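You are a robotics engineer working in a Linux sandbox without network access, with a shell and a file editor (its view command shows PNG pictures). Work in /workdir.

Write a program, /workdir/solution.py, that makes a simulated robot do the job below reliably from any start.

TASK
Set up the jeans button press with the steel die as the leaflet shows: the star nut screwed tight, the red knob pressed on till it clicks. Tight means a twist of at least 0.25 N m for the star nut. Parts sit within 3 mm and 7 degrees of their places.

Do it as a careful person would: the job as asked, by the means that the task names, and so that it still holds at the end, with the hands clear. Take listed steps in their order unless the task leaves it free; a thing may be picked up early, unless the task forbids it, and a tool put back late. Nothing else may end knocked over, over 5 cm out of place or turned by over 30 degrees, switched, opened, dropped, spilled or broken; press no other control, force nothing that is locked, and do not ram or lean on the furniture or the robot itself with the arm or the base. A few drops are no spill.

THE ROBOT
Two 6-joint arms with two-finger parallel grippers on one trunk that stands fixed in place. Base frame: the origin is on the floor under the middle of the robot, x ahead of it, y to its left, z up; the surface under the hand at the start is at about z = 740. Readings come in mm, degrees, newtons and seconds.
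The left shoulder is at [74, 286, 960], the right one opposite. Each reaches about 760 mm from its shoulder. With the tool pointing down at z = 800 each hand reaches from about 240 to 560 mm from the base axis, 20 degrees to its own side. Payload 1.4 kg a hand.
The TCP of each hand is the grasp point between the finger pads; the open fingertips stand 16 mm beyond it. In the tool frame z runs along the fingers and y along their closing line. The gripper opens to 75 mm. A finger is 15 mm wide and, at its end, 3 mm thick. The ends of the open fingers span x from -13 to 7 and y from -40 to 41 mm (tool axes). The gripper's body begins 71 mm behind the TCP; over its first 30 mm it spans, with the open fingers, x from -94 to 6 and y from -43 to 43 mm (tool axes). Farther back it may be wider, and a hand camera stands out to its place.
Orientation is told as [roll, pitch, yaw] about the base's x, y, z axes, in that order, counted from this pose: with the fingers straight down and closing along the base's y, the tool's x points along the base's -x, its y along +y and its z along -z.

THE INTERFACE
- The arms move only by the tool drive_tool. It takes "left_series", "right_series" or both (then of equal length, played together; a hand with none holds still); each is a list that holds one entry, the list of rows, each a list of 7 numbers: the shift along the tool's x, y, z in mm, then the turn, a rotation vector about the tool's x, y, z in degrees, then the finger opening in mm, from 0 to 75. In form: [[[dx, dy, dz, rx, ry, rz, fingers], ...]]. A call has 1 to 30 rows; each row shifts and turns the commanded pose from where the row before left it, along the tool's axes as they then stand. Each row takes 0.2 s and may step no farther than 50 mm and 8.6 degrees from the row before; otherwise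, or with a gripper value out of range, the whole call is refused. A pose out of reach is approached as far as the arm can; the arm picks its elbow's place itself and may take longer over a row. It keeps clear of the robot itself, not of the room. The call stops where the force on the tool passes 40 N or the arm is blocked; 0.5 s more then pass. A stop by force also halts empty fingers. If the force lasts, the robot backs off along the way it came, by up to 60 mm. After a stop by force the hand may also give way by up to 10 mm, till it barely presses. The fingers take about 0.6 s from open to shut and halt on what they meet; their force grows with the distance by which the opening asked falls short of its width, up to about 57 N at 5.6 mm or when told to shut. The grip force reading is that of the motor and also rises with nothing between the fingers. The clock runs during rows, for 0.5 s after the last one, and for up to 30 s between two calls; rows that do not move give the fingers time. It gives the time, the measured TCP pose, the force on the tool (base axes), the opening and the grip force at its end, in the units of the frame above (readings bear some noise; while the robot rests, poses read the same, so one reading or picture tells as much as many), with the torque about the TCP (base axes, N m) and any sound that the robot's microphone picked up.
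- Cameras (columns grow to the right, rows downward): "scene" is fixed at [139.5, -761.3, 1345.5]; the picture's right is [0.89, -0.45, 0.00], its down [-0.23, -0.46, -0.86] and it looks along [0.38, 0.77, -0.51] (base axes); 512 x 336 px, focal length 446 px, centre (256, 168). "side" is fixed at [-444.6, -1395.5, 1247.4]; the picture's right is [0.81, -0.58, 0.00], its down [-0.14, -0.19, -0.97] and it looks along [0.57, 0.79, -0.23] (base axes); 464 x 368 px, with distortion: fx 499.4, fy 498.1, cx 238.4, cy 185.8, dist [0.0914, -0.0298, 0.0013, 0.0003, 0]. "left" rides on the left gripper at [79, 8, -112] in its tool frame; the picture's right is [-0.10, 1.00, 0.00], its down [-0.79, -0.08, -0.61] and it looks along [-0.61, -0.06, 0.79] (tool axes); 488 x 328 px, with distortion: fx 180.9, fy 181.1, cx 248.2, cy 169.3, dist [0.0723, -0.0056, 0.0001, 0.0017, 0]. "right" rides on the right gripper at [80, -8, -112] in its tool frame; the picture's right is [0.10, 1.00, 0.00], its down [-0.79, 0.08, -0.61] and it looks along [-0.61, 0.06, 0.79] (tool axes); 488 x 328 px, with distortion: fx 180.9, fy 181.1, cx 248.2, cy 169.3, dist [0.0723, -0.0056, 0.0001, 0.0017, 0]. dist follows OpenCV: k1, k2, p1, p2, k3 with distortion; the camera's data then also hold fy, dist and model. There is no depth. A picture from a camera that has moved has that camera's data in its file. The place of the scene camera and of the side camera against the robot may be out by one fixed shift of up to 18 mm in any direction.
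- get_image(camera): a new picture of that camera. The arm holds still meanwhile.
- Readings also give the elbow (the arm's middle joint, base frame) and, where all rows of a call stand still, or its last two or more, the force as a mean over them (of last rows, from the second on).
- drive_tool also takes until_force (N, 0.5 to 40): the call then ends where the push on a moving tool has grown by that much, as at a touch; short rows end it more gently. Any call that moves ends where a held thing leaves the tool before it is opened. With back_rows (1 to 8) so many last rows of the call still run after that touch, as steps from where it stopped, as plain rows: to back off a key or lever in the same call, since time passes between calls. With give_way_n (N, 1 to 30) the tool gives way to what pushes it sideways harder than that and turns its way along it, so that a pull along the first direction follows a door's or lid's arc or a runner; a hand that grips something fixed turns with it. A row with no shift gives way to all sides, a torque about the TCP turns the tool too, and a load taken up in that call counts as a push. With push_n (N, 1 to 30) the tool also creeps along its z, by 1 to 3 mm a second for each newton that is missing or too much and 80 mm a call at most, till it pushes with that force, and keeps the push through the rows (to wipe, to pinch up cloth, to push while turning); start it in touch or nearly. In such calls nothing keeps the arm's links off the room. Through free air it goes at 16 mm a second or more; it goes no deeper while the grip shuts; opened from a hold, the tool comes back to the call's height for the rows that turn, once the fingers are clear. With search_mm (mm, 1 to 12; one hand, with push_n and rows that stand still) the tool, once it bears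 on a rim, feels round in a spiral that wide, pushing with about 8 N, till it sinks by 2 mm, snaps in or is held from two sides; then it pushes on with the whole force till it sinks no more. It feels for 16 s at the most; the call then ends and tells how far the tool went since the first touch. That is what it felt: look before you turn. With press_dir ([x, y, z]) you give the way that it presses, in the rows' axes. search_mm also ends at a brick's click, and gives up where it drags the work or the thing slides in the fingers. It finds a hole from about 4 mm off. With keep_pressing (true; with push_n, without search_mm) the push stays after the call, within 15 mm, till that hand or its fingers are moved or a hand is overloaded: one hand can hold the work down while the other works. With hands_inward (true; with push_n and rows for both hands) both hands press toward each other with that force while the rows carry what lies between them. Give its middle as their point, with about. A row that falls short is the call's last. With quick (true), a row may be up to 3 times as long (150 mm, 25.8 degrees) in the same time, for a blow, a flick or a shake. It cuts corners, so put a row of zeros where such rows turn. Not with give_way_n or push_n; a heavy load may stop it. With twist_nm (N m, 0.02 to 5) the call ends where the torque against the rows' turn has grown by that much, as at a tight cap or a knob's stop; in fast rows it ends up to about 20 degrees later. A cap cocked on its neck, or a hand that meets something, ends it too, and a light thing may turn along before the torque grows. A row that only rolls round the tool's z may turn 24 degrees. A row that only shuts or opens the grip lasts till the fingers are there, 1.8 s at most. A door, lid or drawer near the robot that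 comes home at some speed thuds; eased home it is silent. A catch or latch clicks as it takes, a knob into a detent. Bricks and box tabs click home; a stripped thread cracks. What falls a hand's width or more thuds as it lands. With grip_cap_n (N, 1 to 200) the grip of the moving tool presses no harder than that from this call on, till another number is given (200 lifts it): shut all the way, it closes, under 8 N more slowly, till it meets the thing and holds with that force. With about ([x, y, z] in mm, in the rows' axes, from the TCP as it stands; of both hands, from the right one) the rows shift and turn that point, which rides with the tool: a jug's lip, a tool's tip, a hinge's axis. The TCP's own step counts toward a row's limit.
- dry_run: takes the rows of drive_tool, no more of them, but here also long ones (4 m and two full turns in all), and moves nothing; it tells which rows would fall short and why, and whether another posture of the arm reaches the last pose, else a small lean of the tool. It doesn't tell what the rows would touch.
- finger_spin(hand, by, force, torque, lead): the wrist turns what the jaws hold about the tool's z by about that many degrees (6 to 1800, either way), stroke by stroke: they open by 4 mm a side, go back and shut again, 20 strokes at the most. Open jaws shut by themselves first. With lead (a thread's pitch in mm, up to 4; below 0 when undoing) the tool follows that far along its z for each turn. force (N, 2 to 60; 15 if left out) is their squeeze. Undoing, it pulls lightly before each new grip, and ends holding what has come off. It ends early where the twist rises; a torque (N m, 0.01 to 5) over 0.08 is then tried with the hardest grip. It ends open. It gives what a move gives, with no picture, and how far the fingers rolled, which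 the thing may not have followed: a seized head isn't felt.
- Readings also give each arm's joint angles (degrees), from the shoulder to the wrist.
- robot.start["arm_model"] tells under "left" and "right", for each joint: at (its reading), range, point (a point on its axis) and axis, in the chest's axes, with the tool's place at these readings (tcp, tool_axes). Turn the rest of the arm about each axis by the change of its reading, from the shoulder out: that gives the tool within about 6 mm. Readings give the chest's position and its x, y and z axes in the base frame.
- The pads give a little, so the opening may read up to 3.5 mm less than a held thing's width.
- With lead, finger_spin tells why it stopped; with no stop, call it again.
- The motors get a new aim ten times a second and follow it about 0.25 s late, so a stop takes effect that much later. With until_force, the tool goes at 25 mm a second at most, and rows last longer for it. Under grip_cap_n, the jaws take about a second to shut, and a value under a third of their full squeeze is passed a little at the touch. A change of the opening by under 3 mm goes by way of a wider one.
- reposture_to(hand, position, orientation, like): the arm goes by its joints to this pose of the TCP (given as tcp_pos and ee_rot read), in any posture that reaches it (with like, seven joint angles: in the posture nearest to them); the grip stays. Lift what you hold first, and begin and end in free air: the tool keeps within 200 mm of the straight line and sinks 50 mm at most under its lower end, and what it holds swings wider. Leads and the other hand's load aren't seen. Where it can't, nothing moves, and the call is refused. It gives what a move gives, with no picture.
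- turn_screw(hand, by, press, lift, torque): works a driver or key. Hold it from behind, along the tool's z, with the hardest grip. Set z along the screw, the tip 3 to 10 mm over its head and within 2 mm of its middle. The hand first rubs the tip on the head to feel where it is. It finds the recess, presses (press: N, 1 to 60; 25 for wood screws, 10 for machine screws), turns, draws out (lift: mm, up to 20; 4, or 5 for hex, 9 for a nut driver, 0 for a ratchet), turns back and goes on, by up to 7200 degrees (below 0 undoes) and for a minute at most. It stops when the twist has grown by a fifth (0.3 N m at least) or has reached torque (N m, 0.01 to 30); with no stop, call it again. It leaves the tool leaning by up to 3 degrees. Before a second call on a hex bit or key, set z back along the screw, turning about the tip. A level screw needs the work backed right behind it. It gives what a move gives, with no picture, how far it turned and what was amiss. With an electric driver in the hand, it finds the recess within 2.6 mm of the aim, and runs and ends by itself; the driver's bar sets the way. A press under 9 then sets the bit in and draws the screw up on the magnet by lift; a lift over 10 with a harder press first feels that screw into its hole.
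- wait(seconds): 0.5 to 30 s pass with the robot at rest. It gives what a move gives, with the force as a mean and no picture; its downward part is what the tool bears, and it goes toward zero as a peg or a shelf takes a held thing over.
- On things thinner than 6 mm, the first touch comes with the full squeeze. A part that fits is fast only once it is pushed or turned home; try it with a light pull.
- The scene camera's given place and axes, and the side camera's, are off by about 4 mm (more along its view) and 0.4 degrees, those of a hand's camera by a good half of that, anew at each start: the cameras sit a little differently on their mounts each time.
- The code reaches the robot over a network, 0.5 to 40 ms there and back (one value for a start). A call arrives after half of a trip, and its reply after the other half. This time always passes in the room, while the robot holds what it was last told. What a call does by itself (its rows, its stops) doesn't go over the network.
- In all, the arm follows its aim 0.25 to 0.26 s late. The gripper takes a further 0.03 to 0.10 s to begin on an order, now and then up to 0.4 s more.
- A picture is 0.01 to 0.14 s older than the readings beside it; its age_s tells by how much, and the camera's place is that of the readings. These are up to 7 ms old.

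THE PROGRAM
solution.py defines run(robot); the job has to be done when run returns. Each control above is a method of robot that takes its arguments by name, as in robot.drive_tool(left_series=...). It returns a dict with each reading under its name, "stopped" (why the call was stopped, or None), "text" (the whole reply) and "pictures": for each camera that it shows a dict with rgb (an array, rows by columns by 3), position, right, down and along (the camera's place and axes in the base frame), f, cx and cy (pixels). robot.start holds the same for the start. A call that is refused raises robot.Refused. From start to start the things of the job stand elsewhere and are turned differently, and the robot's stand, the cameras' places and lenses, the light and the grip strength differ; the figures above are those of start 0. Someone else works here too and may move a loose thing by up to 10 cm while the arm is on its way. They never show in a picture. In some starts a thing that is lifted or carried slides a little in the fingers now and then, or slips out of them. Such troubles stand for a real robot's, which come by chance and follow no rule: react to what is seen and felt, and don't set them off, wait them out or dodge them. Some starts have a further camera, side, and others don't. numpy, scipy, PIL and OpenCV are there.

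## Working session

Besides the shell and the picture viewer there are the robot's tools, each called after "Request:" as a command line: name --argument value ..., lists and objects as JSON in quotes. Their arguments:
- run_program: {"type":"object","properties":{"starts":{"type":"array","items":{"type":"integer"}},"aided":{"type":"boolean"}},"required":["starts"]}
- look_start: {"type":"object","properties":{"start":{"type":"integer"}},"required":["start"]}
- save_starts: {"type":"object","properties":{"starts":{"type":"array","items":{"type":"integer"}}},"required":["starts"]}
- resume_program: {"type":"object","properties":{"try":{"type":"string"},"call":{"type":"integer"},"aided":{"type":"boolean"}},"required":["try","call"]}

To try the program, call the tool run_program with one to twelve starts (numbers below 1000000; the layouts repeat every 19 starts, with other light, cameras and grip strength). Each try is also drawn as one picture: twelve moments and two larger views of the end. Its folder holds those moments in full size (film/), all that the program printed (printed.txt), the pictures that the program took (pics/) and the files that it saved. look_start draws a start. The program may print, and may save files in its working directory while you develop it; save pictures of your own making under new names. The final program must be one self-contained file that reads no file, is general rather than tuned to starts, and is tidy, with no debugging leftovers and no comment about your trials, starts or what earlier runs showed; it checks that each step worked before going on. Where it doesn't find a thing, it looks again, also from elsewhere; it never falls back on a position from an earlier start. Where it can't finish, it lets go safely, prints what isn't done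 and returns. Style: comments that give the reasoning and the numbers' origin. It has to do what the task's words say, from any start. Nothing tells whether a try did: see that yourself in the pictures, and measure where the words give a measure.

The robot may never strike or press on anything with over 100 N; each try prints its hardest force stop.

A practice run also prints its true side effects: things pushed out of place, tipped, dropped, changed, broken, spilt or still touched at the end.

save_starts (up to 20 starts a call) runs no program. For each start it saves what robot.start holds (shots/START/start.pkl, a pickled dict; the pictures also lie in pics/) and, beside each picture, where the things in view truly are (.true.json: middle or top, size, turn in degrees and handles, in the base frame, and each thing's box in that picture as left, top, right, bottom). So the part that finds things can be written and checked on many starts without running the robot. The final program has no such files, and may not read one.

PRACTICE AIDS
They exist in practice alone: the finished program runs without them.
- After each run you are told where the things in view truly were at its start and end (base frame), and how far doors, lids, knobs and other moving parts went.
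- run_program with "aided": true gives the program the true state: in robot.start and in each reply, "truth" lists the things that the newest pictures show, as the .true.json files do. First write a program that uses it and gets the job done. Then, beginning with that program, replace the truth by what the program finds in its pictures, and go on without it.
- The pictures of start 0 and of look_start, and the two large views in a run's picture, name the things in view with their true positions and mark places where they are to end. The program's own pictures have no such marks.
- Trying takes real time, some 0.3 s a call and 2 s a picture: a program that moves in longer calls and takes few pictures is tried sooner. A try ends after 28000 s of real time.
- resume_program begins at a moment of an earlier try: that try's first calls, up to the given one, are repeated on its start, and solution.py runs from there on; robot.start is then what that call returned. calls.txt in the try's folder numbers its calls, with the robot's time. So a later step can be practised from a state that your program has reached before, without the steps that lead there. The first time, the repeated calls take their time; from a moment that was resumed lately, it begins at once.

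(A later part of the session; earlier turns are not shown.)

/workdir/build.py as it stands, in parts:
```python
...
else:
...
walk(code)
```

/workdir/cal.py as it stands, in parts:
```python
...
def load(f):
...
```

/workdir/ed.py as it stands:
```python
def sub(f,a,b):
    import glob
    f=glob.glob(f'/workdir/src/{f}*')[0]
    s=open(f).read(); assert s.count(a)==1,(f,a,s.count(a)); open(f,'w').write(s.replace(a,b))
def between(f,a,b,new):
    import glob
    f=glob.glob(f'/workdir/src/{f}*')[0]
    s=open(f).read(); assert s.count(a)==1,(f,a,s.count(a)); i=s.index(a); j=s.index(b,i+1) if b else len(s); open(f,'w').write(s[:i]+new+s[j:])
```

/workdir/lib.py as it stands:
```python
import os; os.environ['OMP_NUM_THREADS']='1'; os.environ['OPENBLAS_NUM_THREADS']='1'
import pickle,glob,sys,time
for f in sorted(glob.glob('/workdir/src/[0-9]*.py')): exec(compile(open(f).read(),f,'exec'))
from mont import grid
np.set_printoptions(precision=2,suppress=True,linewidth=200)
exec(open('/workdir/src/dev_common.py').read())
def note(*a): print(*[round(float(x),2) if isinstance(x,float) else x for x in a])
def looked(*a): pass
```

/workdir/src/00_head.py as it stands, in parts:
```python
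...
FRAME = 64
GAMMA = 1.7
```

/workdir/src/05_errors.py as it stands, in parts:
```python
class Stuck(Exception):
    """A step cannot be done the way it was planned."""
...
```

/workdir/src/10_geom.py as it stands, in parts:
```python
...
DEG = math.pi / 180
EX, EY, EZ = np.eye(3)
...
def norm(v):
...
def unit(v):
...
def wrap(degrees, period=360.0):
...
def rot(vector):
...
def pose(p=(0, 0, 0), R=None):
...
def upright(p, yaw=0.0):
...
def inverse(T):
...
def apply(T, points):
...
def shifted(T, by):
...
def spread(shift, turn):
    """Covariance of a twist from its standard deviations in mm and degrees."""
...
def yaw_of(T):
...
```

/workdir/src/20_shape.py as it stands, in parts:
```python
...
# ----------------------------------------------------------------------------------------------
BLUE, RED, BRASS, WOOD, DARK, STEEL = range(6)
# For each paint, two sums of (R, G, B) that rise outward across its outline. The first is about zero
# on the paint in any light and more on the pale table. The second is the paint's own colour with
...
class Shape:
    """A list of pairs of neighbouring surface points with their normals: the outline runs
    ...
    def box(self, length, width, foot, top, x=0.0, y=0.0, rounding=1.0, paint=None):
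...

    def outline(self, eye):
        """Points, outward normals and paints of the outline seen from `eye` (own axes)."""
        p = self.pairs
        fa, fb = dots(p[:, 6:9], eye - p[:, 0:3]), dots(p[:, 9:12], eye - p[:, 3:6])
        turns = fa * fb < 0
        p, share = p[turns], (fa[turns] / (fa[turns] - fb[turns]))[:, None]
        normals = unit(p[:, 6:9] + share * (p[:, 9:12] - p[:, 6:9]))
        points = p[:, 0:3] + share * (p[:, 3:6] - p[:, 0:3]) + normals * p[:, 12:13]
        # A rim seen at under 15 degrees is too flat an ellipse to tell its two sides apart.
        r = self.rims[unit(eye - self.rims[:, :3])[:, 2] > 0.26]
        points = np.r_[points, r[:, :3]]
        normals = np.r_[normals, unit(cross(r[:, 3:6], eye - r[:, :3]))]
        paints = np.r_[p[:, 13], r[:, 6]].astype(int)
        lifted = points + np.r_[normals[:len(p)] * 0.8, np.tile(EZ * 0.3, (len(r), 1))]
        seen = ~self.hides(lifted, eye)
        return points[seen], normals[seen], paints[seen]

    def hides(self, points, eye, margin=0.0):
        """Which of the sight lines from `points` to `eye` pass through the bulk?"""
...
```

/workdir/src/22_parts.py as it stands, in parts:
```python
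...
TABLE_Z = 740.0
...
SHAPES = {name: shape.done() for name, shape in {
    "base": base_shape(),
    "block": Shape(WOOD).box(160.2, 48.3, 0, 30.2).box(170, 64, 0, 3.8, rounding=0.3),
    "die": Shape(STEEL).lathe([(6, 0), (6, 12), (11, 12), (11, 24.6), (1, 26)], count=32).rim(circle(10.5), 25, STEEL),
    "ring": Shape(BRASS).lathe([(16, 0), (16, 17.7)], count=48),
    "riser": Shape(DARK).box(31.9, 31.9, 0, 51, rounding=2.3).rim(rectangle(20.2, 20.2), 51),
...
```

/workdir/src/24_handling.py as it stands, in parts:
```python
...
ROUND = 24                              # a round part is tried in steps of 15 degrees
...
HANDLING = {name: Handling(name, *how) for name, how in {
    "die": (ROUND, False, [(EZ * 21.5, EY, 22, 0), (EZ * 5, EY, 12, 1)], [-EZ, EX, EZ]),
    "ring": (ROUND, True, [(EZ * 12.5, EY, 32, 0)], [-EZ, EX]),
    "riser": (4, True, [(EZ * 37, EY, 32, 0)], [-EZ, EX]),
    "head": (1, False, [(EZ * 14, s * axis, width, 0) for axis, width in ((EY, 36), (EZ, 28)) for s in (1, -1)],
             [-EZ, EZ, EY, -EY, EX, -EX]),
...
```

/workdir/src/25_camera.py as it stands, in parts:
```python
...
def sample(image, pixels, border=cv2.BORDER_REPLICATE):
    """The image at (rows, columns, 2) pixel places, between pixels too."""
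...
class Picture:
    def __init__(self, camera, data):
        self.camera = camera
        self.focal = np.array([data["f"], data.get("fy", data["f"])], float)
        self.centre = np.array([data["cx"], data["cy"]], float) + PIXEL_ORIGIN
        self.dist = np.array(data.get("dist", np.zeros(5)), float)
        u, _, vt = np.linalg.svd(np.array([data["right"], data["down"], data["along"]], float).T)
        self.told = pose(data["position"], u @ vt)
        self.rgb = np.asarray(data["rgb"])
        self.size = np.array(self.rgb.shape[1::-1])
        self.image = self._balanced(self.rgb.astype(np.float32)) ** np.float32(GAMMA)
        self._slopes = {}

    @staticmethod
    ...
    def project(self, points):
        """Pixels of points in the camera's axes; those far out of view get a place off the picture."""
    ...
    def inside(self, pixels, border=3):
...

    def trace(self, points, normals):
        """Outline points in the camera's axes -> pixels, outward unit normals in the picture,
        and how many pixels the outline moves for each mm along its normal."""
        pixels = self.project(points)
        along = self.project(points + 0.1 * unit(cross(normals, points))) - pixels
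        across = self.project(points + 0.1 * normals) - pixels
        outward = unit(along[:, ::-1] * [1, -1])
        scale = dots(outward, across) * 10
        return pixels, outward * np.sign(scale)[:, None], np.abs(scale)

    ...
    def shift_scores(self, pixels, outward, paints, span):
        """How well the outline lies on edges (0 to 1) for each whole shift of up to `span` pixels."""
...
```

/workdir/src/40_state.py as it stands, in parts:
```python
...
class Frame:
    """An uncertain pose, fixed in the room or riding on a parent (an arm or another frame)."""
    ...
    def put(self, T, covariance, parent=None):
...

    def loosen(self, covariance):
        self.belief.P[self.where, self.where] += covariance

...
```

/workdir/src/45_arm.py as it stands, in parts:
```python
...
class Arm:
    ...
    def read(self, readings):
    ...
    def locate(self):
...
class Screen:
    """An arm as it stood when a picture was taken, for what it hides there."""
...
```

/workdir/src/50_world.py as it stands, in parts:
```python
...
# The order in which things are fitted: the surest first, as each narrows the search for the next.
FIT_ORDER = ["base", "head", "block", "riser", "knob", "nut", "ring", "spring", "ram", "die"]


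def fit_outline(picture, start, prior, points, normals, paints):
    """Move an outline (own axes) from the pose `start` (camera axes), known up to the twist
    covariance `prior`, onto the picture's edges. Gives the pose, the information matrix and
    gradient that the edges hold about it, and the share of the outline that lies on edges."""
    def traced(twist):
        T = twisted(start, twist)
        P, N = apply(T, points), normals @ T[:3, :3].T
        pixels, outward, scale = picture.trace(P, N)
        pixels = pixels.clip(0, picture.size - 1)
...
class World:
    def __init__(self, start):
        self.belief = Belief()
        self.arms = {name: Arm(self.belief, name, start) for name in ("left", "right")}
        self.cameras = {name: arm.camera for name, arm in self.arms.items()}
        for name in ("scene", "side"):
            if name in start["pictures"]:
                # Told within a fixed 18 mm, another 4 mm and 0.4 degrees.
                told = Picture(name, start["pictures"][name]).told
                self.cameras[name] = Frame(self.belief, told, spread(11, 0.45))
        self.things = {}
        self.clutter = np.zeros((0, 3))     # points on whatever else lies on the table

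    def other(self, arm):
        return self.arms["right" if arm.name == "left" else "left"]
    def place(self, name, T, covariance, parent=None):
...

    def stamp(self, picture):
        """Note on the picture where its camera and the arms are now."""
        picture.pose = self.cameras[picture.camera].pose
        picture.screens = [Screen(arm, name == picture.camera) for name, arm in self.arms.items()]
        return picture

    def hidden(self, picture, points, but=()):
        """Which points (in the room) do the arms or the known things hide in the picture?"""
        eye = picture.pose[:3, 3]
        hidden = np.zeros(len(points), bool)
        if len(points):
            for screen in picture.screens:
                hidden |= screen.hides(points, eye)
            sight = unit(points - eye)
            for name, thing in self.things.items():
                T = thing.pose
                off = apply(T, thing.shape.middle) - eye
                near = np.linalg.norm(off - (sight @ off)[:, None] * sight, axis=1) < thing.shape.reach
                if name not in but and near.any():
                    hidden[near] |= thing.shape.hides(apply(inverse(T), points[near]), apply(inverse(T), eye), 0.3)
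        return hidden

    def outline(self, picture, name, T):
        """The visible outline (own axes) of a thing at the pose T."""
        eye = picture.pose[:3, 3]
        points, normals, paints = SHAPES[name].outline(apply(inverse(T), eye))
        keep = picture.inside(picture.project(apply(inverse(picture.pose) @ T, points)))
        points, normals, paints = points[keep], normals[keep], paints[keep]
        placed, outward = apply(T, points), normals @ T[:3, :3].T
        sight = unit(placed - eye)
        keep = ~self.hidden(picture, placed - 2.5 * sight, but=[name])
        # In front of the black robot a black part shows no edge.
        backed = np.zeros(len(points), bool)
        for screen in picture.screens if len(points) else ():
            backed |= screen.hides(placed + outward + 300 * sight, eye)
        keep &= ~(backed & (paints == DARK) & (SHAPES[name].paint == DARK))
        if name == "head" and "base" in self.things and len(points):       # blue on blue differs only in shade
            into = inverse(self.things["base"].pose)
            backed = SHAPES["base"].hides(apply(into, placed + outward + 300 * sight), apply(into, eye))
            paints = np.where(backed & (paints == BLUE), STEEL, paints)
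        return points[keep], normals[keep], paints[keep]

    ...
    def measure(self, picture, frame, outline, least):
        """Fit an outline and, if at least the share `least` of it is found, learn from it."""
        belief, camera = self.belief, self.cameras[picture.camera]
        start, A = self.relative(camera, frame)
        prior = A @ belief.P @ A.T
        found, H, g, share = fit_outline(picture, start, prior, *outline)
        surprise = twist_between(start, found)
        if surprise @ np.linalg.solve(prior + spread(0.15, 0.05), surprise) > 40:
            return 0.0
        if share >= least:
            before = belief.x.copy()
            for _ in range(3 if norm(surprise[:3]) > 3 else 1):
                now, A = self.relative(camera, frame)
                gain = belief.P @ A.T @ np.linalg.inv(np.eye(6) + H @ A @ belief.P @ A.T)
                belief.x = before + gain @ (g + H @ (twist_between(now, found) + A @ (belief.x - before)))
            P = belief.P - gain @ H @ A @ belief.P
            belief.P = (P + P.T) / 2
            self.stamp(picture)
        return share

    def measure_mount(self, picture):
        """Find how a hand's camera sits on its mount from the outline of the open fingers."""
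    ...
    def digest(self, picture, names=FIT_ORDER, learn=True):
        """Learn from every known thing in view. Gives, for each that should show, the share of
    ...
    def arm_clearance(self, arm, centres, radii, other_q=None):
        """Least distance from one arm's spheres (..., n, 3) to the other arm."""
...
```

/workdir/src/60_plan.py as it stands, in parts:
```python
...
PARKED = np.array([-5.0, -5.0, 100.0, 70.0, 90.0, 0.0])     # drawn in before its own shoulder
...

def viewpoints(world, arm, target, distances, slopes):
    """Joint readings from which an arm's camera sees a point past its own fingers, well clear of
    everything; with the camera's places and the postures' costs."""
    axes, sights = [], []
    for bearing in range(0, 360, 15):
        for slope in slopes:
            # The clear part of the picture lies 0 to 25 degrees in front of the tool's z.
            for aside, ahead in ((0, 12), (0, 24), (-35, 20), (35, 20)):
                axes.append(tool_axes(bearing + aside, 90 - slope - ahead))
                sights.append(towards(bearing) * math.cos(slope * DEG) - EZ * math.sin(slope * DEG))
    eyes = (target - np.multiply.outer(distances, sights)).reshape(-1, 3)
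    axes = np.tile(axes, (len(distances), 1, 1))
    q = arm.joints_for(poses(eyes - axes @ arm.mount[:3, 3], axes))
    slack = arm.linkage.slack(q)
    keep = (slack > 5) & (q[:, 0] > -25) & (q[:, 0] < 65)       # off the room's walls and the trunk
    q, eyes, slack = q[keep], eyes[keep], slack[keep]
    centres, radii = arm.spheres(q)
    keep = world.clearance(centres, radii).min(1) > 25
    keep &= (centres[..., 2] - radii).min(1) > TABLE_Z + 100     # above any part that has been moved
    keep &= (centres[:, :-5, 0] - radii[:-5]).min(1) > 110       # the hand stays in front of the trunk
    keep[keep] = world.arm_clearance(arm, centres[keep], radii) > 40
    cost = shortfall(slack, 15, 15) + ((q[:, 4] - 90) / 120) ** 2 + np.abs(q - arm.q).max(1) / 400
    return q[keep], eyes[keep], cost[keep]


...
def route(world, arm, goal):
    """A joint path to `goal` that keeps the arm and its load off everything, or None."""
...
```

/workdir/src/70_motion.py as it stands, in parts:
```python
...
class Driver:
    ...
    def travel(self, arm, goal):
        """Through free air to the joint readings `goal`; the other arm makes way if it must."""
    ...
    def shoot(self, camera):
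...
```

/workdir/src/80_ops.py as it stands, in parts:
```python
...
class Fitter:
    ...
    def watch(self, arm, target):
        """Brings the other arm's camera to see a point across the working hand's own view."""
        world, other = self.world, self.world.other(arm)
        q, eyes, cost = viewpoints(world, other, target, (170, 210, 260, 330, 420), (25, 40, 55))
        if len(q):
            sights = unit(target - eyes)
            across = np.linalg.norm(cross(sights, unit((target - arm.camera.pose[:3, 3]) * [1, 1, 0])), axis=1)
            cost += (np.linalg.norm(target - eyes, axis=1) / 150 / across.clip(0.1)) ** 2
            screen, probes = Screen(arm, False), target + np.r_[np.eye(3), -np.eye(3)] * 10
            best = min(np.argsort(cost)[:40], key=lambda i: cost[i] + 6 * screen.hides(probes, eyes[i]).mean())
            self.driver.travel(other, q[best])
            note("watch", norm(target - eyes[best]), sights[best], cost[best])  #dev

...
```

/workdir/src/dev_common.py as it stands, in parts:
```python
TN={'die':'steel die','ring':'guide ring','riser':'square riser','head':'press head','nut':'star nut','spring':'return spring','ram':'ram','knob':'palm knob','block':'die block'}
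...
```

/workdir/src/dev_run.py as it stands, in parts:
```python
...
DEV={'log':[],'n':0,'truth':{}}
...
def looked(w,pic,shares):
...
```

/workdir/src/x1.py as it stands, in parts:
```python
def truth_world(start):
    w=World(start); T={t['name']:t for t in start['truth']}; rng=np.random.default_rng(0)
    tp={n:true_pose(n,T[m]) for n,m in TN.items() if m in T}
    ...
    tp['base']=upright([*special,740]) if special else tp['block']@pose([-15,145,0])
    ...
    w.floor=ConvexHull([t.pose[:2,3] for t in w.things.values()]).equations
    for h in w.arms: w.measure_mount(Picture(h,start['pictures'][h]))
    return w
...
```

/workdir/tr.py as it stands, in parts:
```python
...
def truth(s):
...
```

```bash
cd /workdir; cat > e.py <<'E'
from ed import *
sub('20_','BLUE, RED, BRASS, WOOD, DARK, STEEL = range(6)\n','''BLUE, RED, BRASS, WOOD, DARK, STEEL, CLOTH = range(7)
# Least and greatest log(R/G), log(B/G) and log brightness of each paint, with the table at 0.
PAINT_TONES = {BLUE: ((-1.2, 0.17, -9), (-0.2, 0.9, 9)), RED: ((0.6, -0.4, -9), (3, 0.25, 9)),
               BRASS: ((0.04, -3, -9), (0.4, -0.35, -0.35)), WOOD: ((0.15, -0.55, -1.2), (0.42, -0.2, 9)),
               DARK: ((-0.25, -0.25, -9), (0.25, 0.25, -0.85)), STEEL: ((-0.25, -0.2, -9), (0.15, 0.2, 9)),
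               CLOTH: ((0.2, -3, -1.2), (0.55, -0.62, 9))}
''')
sub('22_','''    "die": Shape''','''    "leaflet": Shape(STEEL).box(300, 420, -2, 0, 150, rounding=0.2),      # paler or darker than its ground
    "die": Shape''')
sub('25_','''        self._slopes = {}
''','''        self._slopes, self._patches = {}, {}
''')
sub('25_','''    def trace(self, points''','''    def pixels(self, points):
        """Pixels of points in the room."""
        return self.project(apply(inverse(self.pose), points))

    def screened(self, points):
        """Which points in the room do the arms hide? The arms keep their place in the picture when
        its pose is corrected later."""
        points = apply(self.first_pose @ inverse(self.pose), points)
        return np.any([screen.hides(points, self.first_pose[:3, 3]) for screen in self.screens], 0)

    def patches(self, paint):
        """How much (0 to 1) each pixel looks like a paint. Steel is as grey as the table, but
        mottled in both directions, which neither the table nor a straight edge is."""
        if paint not in self._patches:
            colours = self.image ** (1 / GAMMA) + 0.03
            r, g, b, mean = np.log([*np.moveaxis(colours, 2, 0), colours.mean(2)])
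            patches = cv2.inRange(np.dstack([r - g, b - g, mean]), *np.array(PAINT_TONES[paint], float)) / np.float32(255)
            if paint == STEEL:
                mottle = np.sqrt(cv2.cornerMinEigenVal(np.log(colours.mean(2) + 0.3), 7).clip(0))
                patches *= mottle ** 2 / (mottle ** 2 + 0.04 ** 2)
            self._patches[paint] = cv2.GaussianBlur(patches, (0, 0), 1.0)
        return self._patches[paint]

    def trace(self, points''')
sub('40_','''    def loosen(self''','''    def copy(self, other):
        """Stay where another frame is now, and share its errors."""
        T, J = other.locate()
        shared = J @ self.belief.P
        self.put(T, 0.0)
        self.belief.P[self.where], self.belief.P[:, self.where] = shared, shared.T
        self.belief.P[self.where, self.where] = shared @ J.T

    def loosen(self''')
sub('50_','''        self.things = {}
''','''        self.things = {}
        self.album = []                     # the newest pictures, to search for things in
        self.spare_frames = [Frame(self.belief, np.eye(4), 0.0) for _ in range(ALBUM_SIZE)]
''')
sub('50_','''def fit_outline(''','''def fit_outline(''')
sub('50_','''"ram", "die"]
''','''"ram", "die"]
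ALBUM_SIZE = 20
''')
between('50_','    def stamp(self','    def hidden(','''    def stamp(self, picture):
        """Note on a new picture where its camera and the arms are."""
        picture.frame = self.cameras[picture.camera]
        picture.pose = picture.first_pose = picture.frame.pose
        picture.screens = [Screen(arm, name == picture.camera) for name, arm in self.arms.items()]
        return picture

    def restamp(self, picture):
        """Bring a picture's pose up to date with what has been learnt."""
        if picture.frame is self.cameras[picture.camera]:
            self.stamp(picture)
        picture.pose = picture.frame.pose

    def keep(self, picture):
        """Put a new picture into the album, where it can still be learnt from after the arms have moved."""
        if len(self.album) == ALBUM_SIZE:
            self.album.pop(0)
        frame = next(frame for frame in self.spare_frames if all(frame is not old.frame for old in self.album))
        frame.copy(picture.frame)
        picture.frame = frame
        self.album.append(picture)

''')
sub('50_','''            for screen in picture.screens:
                hidden |= screen.hides(points, eye)
''','''            hidden |= picture.screened(points)
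''')
sub('50_','''        backed = np.zeros(len(points), bool)
        for screen in picture.screens if len(points) else ():
            backed |= screen.hides(placed + outward + 300 * sight, eye)
        keep &= ~(backed & (paints == DARK) & (SHAPES[name].paint == DARK))
''','''        if SHAPES[name].paint == DARK and len(points):
            keep &= ~(picture.screened(placed + outward + 300 * sight) & (paints == DARK))
''')
sub('50_','''self.belief, self.cameras[picture.camera]''','''self.belief, picture.frame''')
sub('50_','''            self.stamp(picture)
        return share''','''            self.restamp(picture)
        return share''')
sub('50_','''        self.stamp(picture)
        shares = {}''','''        self.restamp(picture)
        shares = {}''')
sub('x1',"w.measure_mount(Picture(h,start['pictures'][h]))","w.measure_mount(w.stamp(Picture(h,start['pictures'][h])))")
E
python3 e.py
cat > src/55_find.py <<'E'
# ----------------------------------------------------------------------------------------------
# Finding things: their paint tells where to try, their outlines tell what is there and how it lies.
# ----------------------------------------------------------------------------------------------
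CELL = 5.0      # of the grids that are laid over the table
Match = namedtuple("Match", "score name pose")


def table_grid(centre, radius, cell=CELL):
    steps = np.arange(-radius, radius + 1, cell)
    x, y = np.meshgrid(centre[0] + steps, centre[1] + steps, indexing="ij")
    return np.stack([x, y, np.full(x.shape, TABLE_Z)], -1)


def on_ground(world, points):
    """Points on the table, raised onto the base plate or the block where these lie under them."""
    points = points.copy()
    for name in {"base", "block"} & set(world.things):
        own = apply(inverse(world.things[name].pose), points)[..., :2]
        for low, high in SHAPES[name].boxes:
            over = ((own > low[:2]) & (own < high[:2])).all(-1) & (low[2] == 0)
            points[over, 2] = np.maximum(points[over, 2], TABLE_Z + high[2])
    return points


def painted(world, pictures, paint, points):
    """Summed over the pictures that show each point (..., 3): how much it looks like a paint, and
    how many these pictures are."""
    flat = points.reshape(-1, 3)
    total, count = np.zeros((2, len(flat)))
    for picture in pictures:
        pixels = picture.pixels(flat)
        shown = picture.inside(pixels)
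        shown[shown] = ~world.hidden(picture, flat[shown])
        columns, rows = np.rint(pixels[shown]).astype(int).T
        total[shown] += picture.patches(paint)[rows, columns]
        count += shown
    return total.reshape(points.shape[:-1]), count.reshape(points.shape[:-1])


def likely_spots(world, pictures, name, centre, radius, most):
    """Places on the ground above which most pictures show a thing's paint, the likeliest first."""
    shape, grid = SHAPES[name], on_ground(world, table_grid(centre, radius))
    width = (shape.high - shape.low).min()
    likeness = 0.0
    for height in [14.0] + [72.0] * (name == "ram"):        # of a standing ram, the collar shows best
        total, count = painted(world, pictures, shape.paint, grid + EZ * height)
        likeness = np.maximum(likeness, cv2.GaussianBlur(total / (count + 0.5), (0, 0), width / 4 / CELL))
    spots, enough = [], max(0.1, 0.4 * likeness.max())
    while len(spots) < most and likeness.max() > enough:
        spots.append(grid[np.unravel_index(likeness.argmax(), likeness.shape)])
        likeness[np.linalg.norm((grid - spots[-1])[..., :2], axis=2) < width] = 0
    return spots


def ways_to_lie(name):
    """Poses of a thing at rest over the origin, in steps that move its ends by about 5 mm."""
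    shape, how = SHAPES[name], HANDLING.get(name)
    ways = []
    for rest in how.rests if how else [pose(-shape.middle * [1, 1, 0])]:
        period = 360 / how.turns if how and abs(rest[2, 2]) > 0.99 else 360
        if name == "nut" and period < 360:      # round to the fingers, but its six lobes show
            period = 60
        count = 1 if period == 360 / ROUND else math.ceil(period * DEG * shape.reach / 6)
        ways += [upright((0, 0, 0), period * k / count) @ rest for k in range(count)]
    return ways


def slide_to_fit(world, pictures, name, T, radius):
    """Slides a thing over the table, up to `radius` from the pose T, to where most of its outline
    lies on edges in the pictures. The score is that share."""
    middle = apply(T, SHAPES[name].middle)
    shifts = table_grid((0, 0), radius, 1.0) * [1, 1, 0]
    total, weights = np.zeros(shifts.shape[:2]), 1.0
    for picture in pictures:
        points, normals, paints = world.outline(picture, name, T)
        if len(points) >= 15:
            into, thin = inverse(picture.pose) @ T, len(points) // 90 + 1
            pixels, outward, scale = picture.trace(apply(into, points[::thin]), normals[::thin] @ into[:3, :3].T)
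            moves = picture.pixels(middle + shifts) - picture.pixels(middle)
            span = int(min(np.abs(moves).max() + 2, FRAME - 1))
            # A picture's pose may be a pixel out, so each may take the best of its neighbouring shifts.
            scores = picture.shift_scores(pixels, outward, paints[::thin], span)
            scores = 0.3 * scores + 0.7 * cv2.dilate(scores, np.ones((3, 3)))
            weight = math.sqrt(len(points)) * min(scale.mean(), 1.2)
            total += weight * sample(scores, moves + span, cv2.BORDER_CONSTANT)
            weights += weight
    best = np.unravel_index(total.argmax(), total.shape)
    return Match(total[best] / weights, name, shifted(T, shifts[best]))


def clearest(world, pictures, point, count):
    """The pictures that show the surroundings of a point largest."""
    probes = point + np.r_[np.eye(3), -np.eye(3)] * 10

    def size(picture):
        shown = picture.inside(picture.pixels(probes)) & ~world.hidden(picture, probes)
        return shown.mean() * picture.focal[0] / norm(point - picture.pose[:3, 3])

    return [picture for picture in sorted(pictures, key=size, reverse=True)[:count] if size(picture) > 0]


def match_at(world, pictures, name, spot):
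    """The best fit of a thing that rests near a spot: a few pictures sift the ways in which it
    can lie, and more of them decide between the best."""
    shape = SHAPES[name]
    pictures, radius = clearest(world, pictures, spot + EZ * 14, 8), round(8 + 0.7 * min(shape.reach, 60))
    around = on_ground(world, table_grid(spot, 2 * CELL))
    tries = [shifted(way, [*spot[:2], z]) for way in ways_to_lie(name) for z in np.unique(around[..., 2])]
    rough = sorted((slide_to_fit(world, pictures[:3], name, T, radius) for T in tries), key=lambda match: -match.score)
    step = 2 / shape.reach / DEG
    fine = [slide_to_fit(world, pictures, name, turned_on_table(match.pose, shape, turn), 6)
            for match in rough[:5] for turn in (-step, 0, step)]
    return max(fine, key=lambda match: match.score)


def turned_on_table(T, shape, degrees):
    middle = apply(T, shape.middle)
    return upright(middle, degrees) @ shifted(T, -middle)


def search(world, pictures, name, centre, radius):
    """Fits of a thing within `radius` of a centre, the best first."""
    most = 8 if SHAPES[name].paint == STEEL else 3
    matches = [match_at(world, pictures, name, spot) for spot in likely_spots(world, pictures, name, centre, radius, most)]
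    return sorted(matches, key=lambda match: -match.score)


E
cat > t8.py <<'E'
exec(open('lib.py').read()); exec(open('src/x1.py').read())
from tr import truth
for s in range(20):
    st=pickle.load(open(f'shots/{s}/start.pkl','rb')); T=truth(s); st['truth']=list(T.values()); tb=truth_world(st).things['base'].pose
    w=World(st); o=[]; t0=time.time()
    for c in st['pictures']:
        p=w.stamp(Picture(c,st['pictures'][c])); M=search(w,[p],'base',(450,0),600)
        o.append(c+' '+' '.join(f'{m.score:.2f}({norm((m.pose-tb)[:3,3]):.0f},{wrap(yaw_of(m.pose)-yaw_of(tb)):.0f})' for m in M[:2]))
    print(s,' | '.join(o),round(time.time()-t0,1))
E
python3 t8.py
```

```text
0 scene 0.57(31,-1) 0.27(716,-21) | right 0.52(12,2) 0.51(72,-178) | left 0.55(15,-1) 0.20(137,-69) | side 0.50(32,2) 0.27(159,178) 5.3
1 scene 0.55(2,-0) 0.23(165,136) | right  | left 0.48(16,-2) 0.26(1057,155) | side 0.55(6,-0) 0.22(188,135) 3.7
2 scene 0.57(16,2) 0.19(280,-62) | right 0.53(40,0) | left 0.59(3,-3) 0.28(281,-83) | side 0.50(18,-6) 0.29(254,176) 3.7
3 scene 0.61(6,0) 0.23(262,-40) | right 0.48(19,2) 0.29(246,139) | left 0.58(15,-2) 0.20(262,179) | side 0.58(22,0) 0.27(256,-137) 4.5
4 scene 0.59(12,1) 0.20(106,150) | right  | left 0.59(16,2) | side 0.42(48,1) 0.27(162,-34) 2.7
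5 scene 0.61(13,0) 0.20(287,27) | right 0.49(7,0) | left 0.51(18,3) 0.44(18,6) | side 0.54(28,0) 0.22(296,-160) 4.0
6 scene 0.62(12,-1) 0.26(604,4) | right 0.42(84,180) 0.31(393,127) | left 0.51(18,0) 0.20(150,98) | side 0.62(20,-1) 0.21(198,27) 5.2
7 scene 0.56(17,2) 0.25(716,-102) | right 0.50(8,5) 0.23(117,62) | left 0.49(22,-1) 0.29(113,64) | side 0.51(21,2) 0.27(144,-61) 4.9
8 scene 0.59(12,0) 0.31(631,165) | right 0.58(9,0) 0.24(85,-1) | left 0.47(32,3) 0.31(28,-160) | side 0.51(13,-2) 0.42(102,91) 5.9
9 scene 0.53(16,2) 0.24(664,92) | right 0.59(17,-2) 0.16(220,-60) | left 0.52(15,3) 0.24(76,-168) | side 0.59(14,0) 0.25(245,160) 5.1
10 scene 0.54(12,-1) 0.25(514,-12) | right 0.47(21,4) 0.25(17,19) | left 0.54(25,-5) 0.30(145,-75) | side 0.47(25,-1) 0.35(40,3) 5.4
11 scene 0.59(13,2) 0.36(228,116) | right 0.56(6,-1) 0.21(198,-72) | left 0.60(10,0) 0.24(236,-170) | side 0.53(36,0) 0.26(261,-18) 5.3
12 scene 0.60(13,0) 0.25(33,52) | right 0.40(53,-5) | left 0.45(2,3) 0.23(109,88) | side 0.54(17,2) 0.25(101,86) 4.0
13 scene 0.60(9,2) 0.25(668,-16) | right 0.47(20,0) 0.18(130,-5) | left 0.44(100,180) 0.24(47,20) | side 0.35(68,12) 0.29(159,-69) 5.1
14 scene 0.62(25,0) 0.28(806,-22) | right 0.54(32,8) 0.24(169,-29) | left 0.49(20,3) 0.24(93,154) | side 0.47(39,-3) 0.29(134,-72) 5.5
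15 scene 0.57(15,0) 0.18(118,-161) | right 0.51(14,0) 0.24(131,-68) | left 0.56(17,-2) 0.27(107,-3) | side 0.53(36,2) 0.25(165,-59) 4.5
16 scene 0.55(11,0) 0.26(610,-86) | right 0.58(22,0) 0.20(106,-53) | left 0.47(23,-4) 0.20(92,-57) | side 0.40(55,3) 0.30(142,-61) 4.8
17 scene 0.59(19,0) 0.27(248,-171) | right 0.53(20,-2) | left 0.50(19,0) 0.28(155,100) | side 0.51(31,2) 0.24(252,178) 3.6
18 scene 0.58(7,0) 0.23(298,-22) | right 0.54(7,2) 0.23(176,-8) | left 0.47(37,-2) 0.19(219,-8) | side 0.54(26,0) 0.28(272,-22) 4.2
19 scene 0.57(31,2) 0.24(146,130) | right 0.52(11,2) 0.23(58,-88) | left 0.55(11,-1) 0.21(135,37) | side 0.53(19,2) 0.30(742,148) 5.2
```

```bash
cd /workdir; cat > e.py <<'E'
from ed import *
between('50_','''        for name in ("scene", "side"):''','''        self.things = {}''','''        # The scene camera's place is told within a fixed 18 mm, another 4 mm and 0.4 degrees.
        self.cameras["scene"] = Frame(self.belief, Picture("scene", start["pictures"]["scene"]).told, spread(11, 0.45))
''')
E
python3 e.py
cat > src/75_scout.py <<'E'
# ----------------------------------------------------------------------------------------------
# Looking round
# ----------------------------------------------------------------------------------------------
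OVERVIEW = (260, 300, 340), (40, 55, 70)        # distances (mm) and slopes (degrees) of the sight line
CLOSE_UP = (190, 215, 240, 270, 310, 360), (30, 42, 55, 68)


class Scout:
    def __init__(self, driver):
        self.driver, self.world = driver, driver.world

    def snap(self, camera):
        picture = self.driver.shoot(camera)
        shares = self.world.digest(picture)
        looked(self.world, picture, shares)  #dev
        self.world.keep(picture)
        return picture

    def visit(self, target, view, arms=None):
        """Takes a picture of a point, from near and from a side that the album does not have yet."""
        world, options = self.world, []
        arms = arms or list(world.arms.values())
        for arm in arms:
            q, eyes, cost = viewpoints(world, arm, target, *view, other_q=PARKED)
            distance = np.linalg.norm(eyes - target, axis=1)
            cost += (distance / view[0][0]) ** 2
            for picture in world.album:
                cost += 2 * np.exp(-(np.linalg.norm(eyes - picture.pose[:3, 3], axis=1) / (0.6 * distance)) ** 2)
            for i in np.argsort(cost)[:30]:
                options.append((cost[i] + 3 * world.covered(target + PROBES, eyes[i]).mean(), arm, q[i]))
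        for _, arm, q in sorted(options, key=lambda option: option[0])[:10]:
            self.driver.travel(world.other(arm), PARKED)
            if route(world, arm, q):
                self.driver.travel(arm, q)
                return self.snap(arm.name)
        return None

    def find_base(self, first):
        """The base is large and of one colour, so a single picture is enough to go by."""
        def pictures():
            yield self.snap("scene")
            yield from first
            for y in (0, 250, -250):
                yield self.visit(np.array([420.0, y, TABLE_Z]), OVERVIEW)

        for picture in filter(None, pictures()):
            matches = search(self.world, [picture], "base", (450, 0), 600)
            if matches and matches[0].score > 0.48:
                self.world.place("base", matches[0].pose, spread([30, 30, 0.05], [0.02, 0.02, 5]))
                self.world.digest(picture)
                return
        raise Stuck("the press is not to be seen")


E
python3 - <<'E'
from ed import *
sub('60_','def viewpoints(world, arm, target, distances, slopes):','def viewpoints(world, arm, target, distances, slopes, other_q=None):')
sub('60_','world.arm_clearance(arm, centres[keep], radii) > 40','world.arm_clearance(arm, centres[keep], radii, other_q) > 40')
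between('50_','    def hidden(self','    def outline(','''    def covered(self, points, eye, but=()):
        """Which points (in the room) do the known things hide from an eye?"""
        covered, sight = np.zeros(len(points), bool), unit(points - eye)
        for name, thing in self.things.items():
            T = thing.pose
            off = apply(T, thing.shape.middle) - eye
            near = off @ off - (sight @ off) ** 2 < thing.shape.reach ** 2
            if name not in but and near.any():
                covered[near] |= thing.shape.hides(apply(inverse(T), points[near]), apply(inverse(T), eye), 0.3)
        return covered

    def hidden(self, picture, points, but=()):
        """Which points (in the room) do the arms or the known things hide in the picture?"""
        return picture.screened(points) | self.covered(points, picture.pose[:3, 3], but)

''')
sub('55_','Match = ','PROBES = np.r_[np.eye(3), -np.eye(3)] * 10     # round a point, to try how much of it shows\nMatch = ')
sub('55_','probes = point + np.r_[np.eye(3), -np.eye(3)] * 10','probes = point + PROBES')
sub('80_','target + np.r_[np.eye(3), -np.eye(3)] * 10','target + PROBES')
E
cat > src/x2.py <<'E'
def run(robot):
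    st=robot.start; w=World(st); d=Driver(robot,w); s=Scout(d); first=[]
    for c in w.cameras:
        p=w.stamp(Picture(c,st['pictures'][c]))
        if c in w.arms: w.measure_mount(p)
        w.keep(p); first.append(p)
    for arm in w.arms.values(): d.travel(arm,PARKED)
    s.find_base(first[::-1]); B=lambda *p: apply(w.things['base'].pose,p)
    t=DEV['truth'].get('leaflet')
    if t: w.place('leaflet',upright(t['centre'][:2]+[740],t['yaw']+90)@pose([-96.5,0,0],rot(-EY*54.5*DEG)),spread(1,1))
    for arm in w.arms.values():
        for k in range(2): s.visit(B(40,0,35),OVERVIEW,[arm])
    for p in ((60,200),(60,200),(150,0),(-90,0),(60,-220),(60,-220)): s.visit(B(*p,15),OVERVIEW)
    for n in ('die','spring','ram'):
        for k in range(2): s.visit(np.array(DEV['truth'][TN[n]]['centre']),CLOSE_UP)
E
python3 build.py x2
```

```text
1936 lines
```

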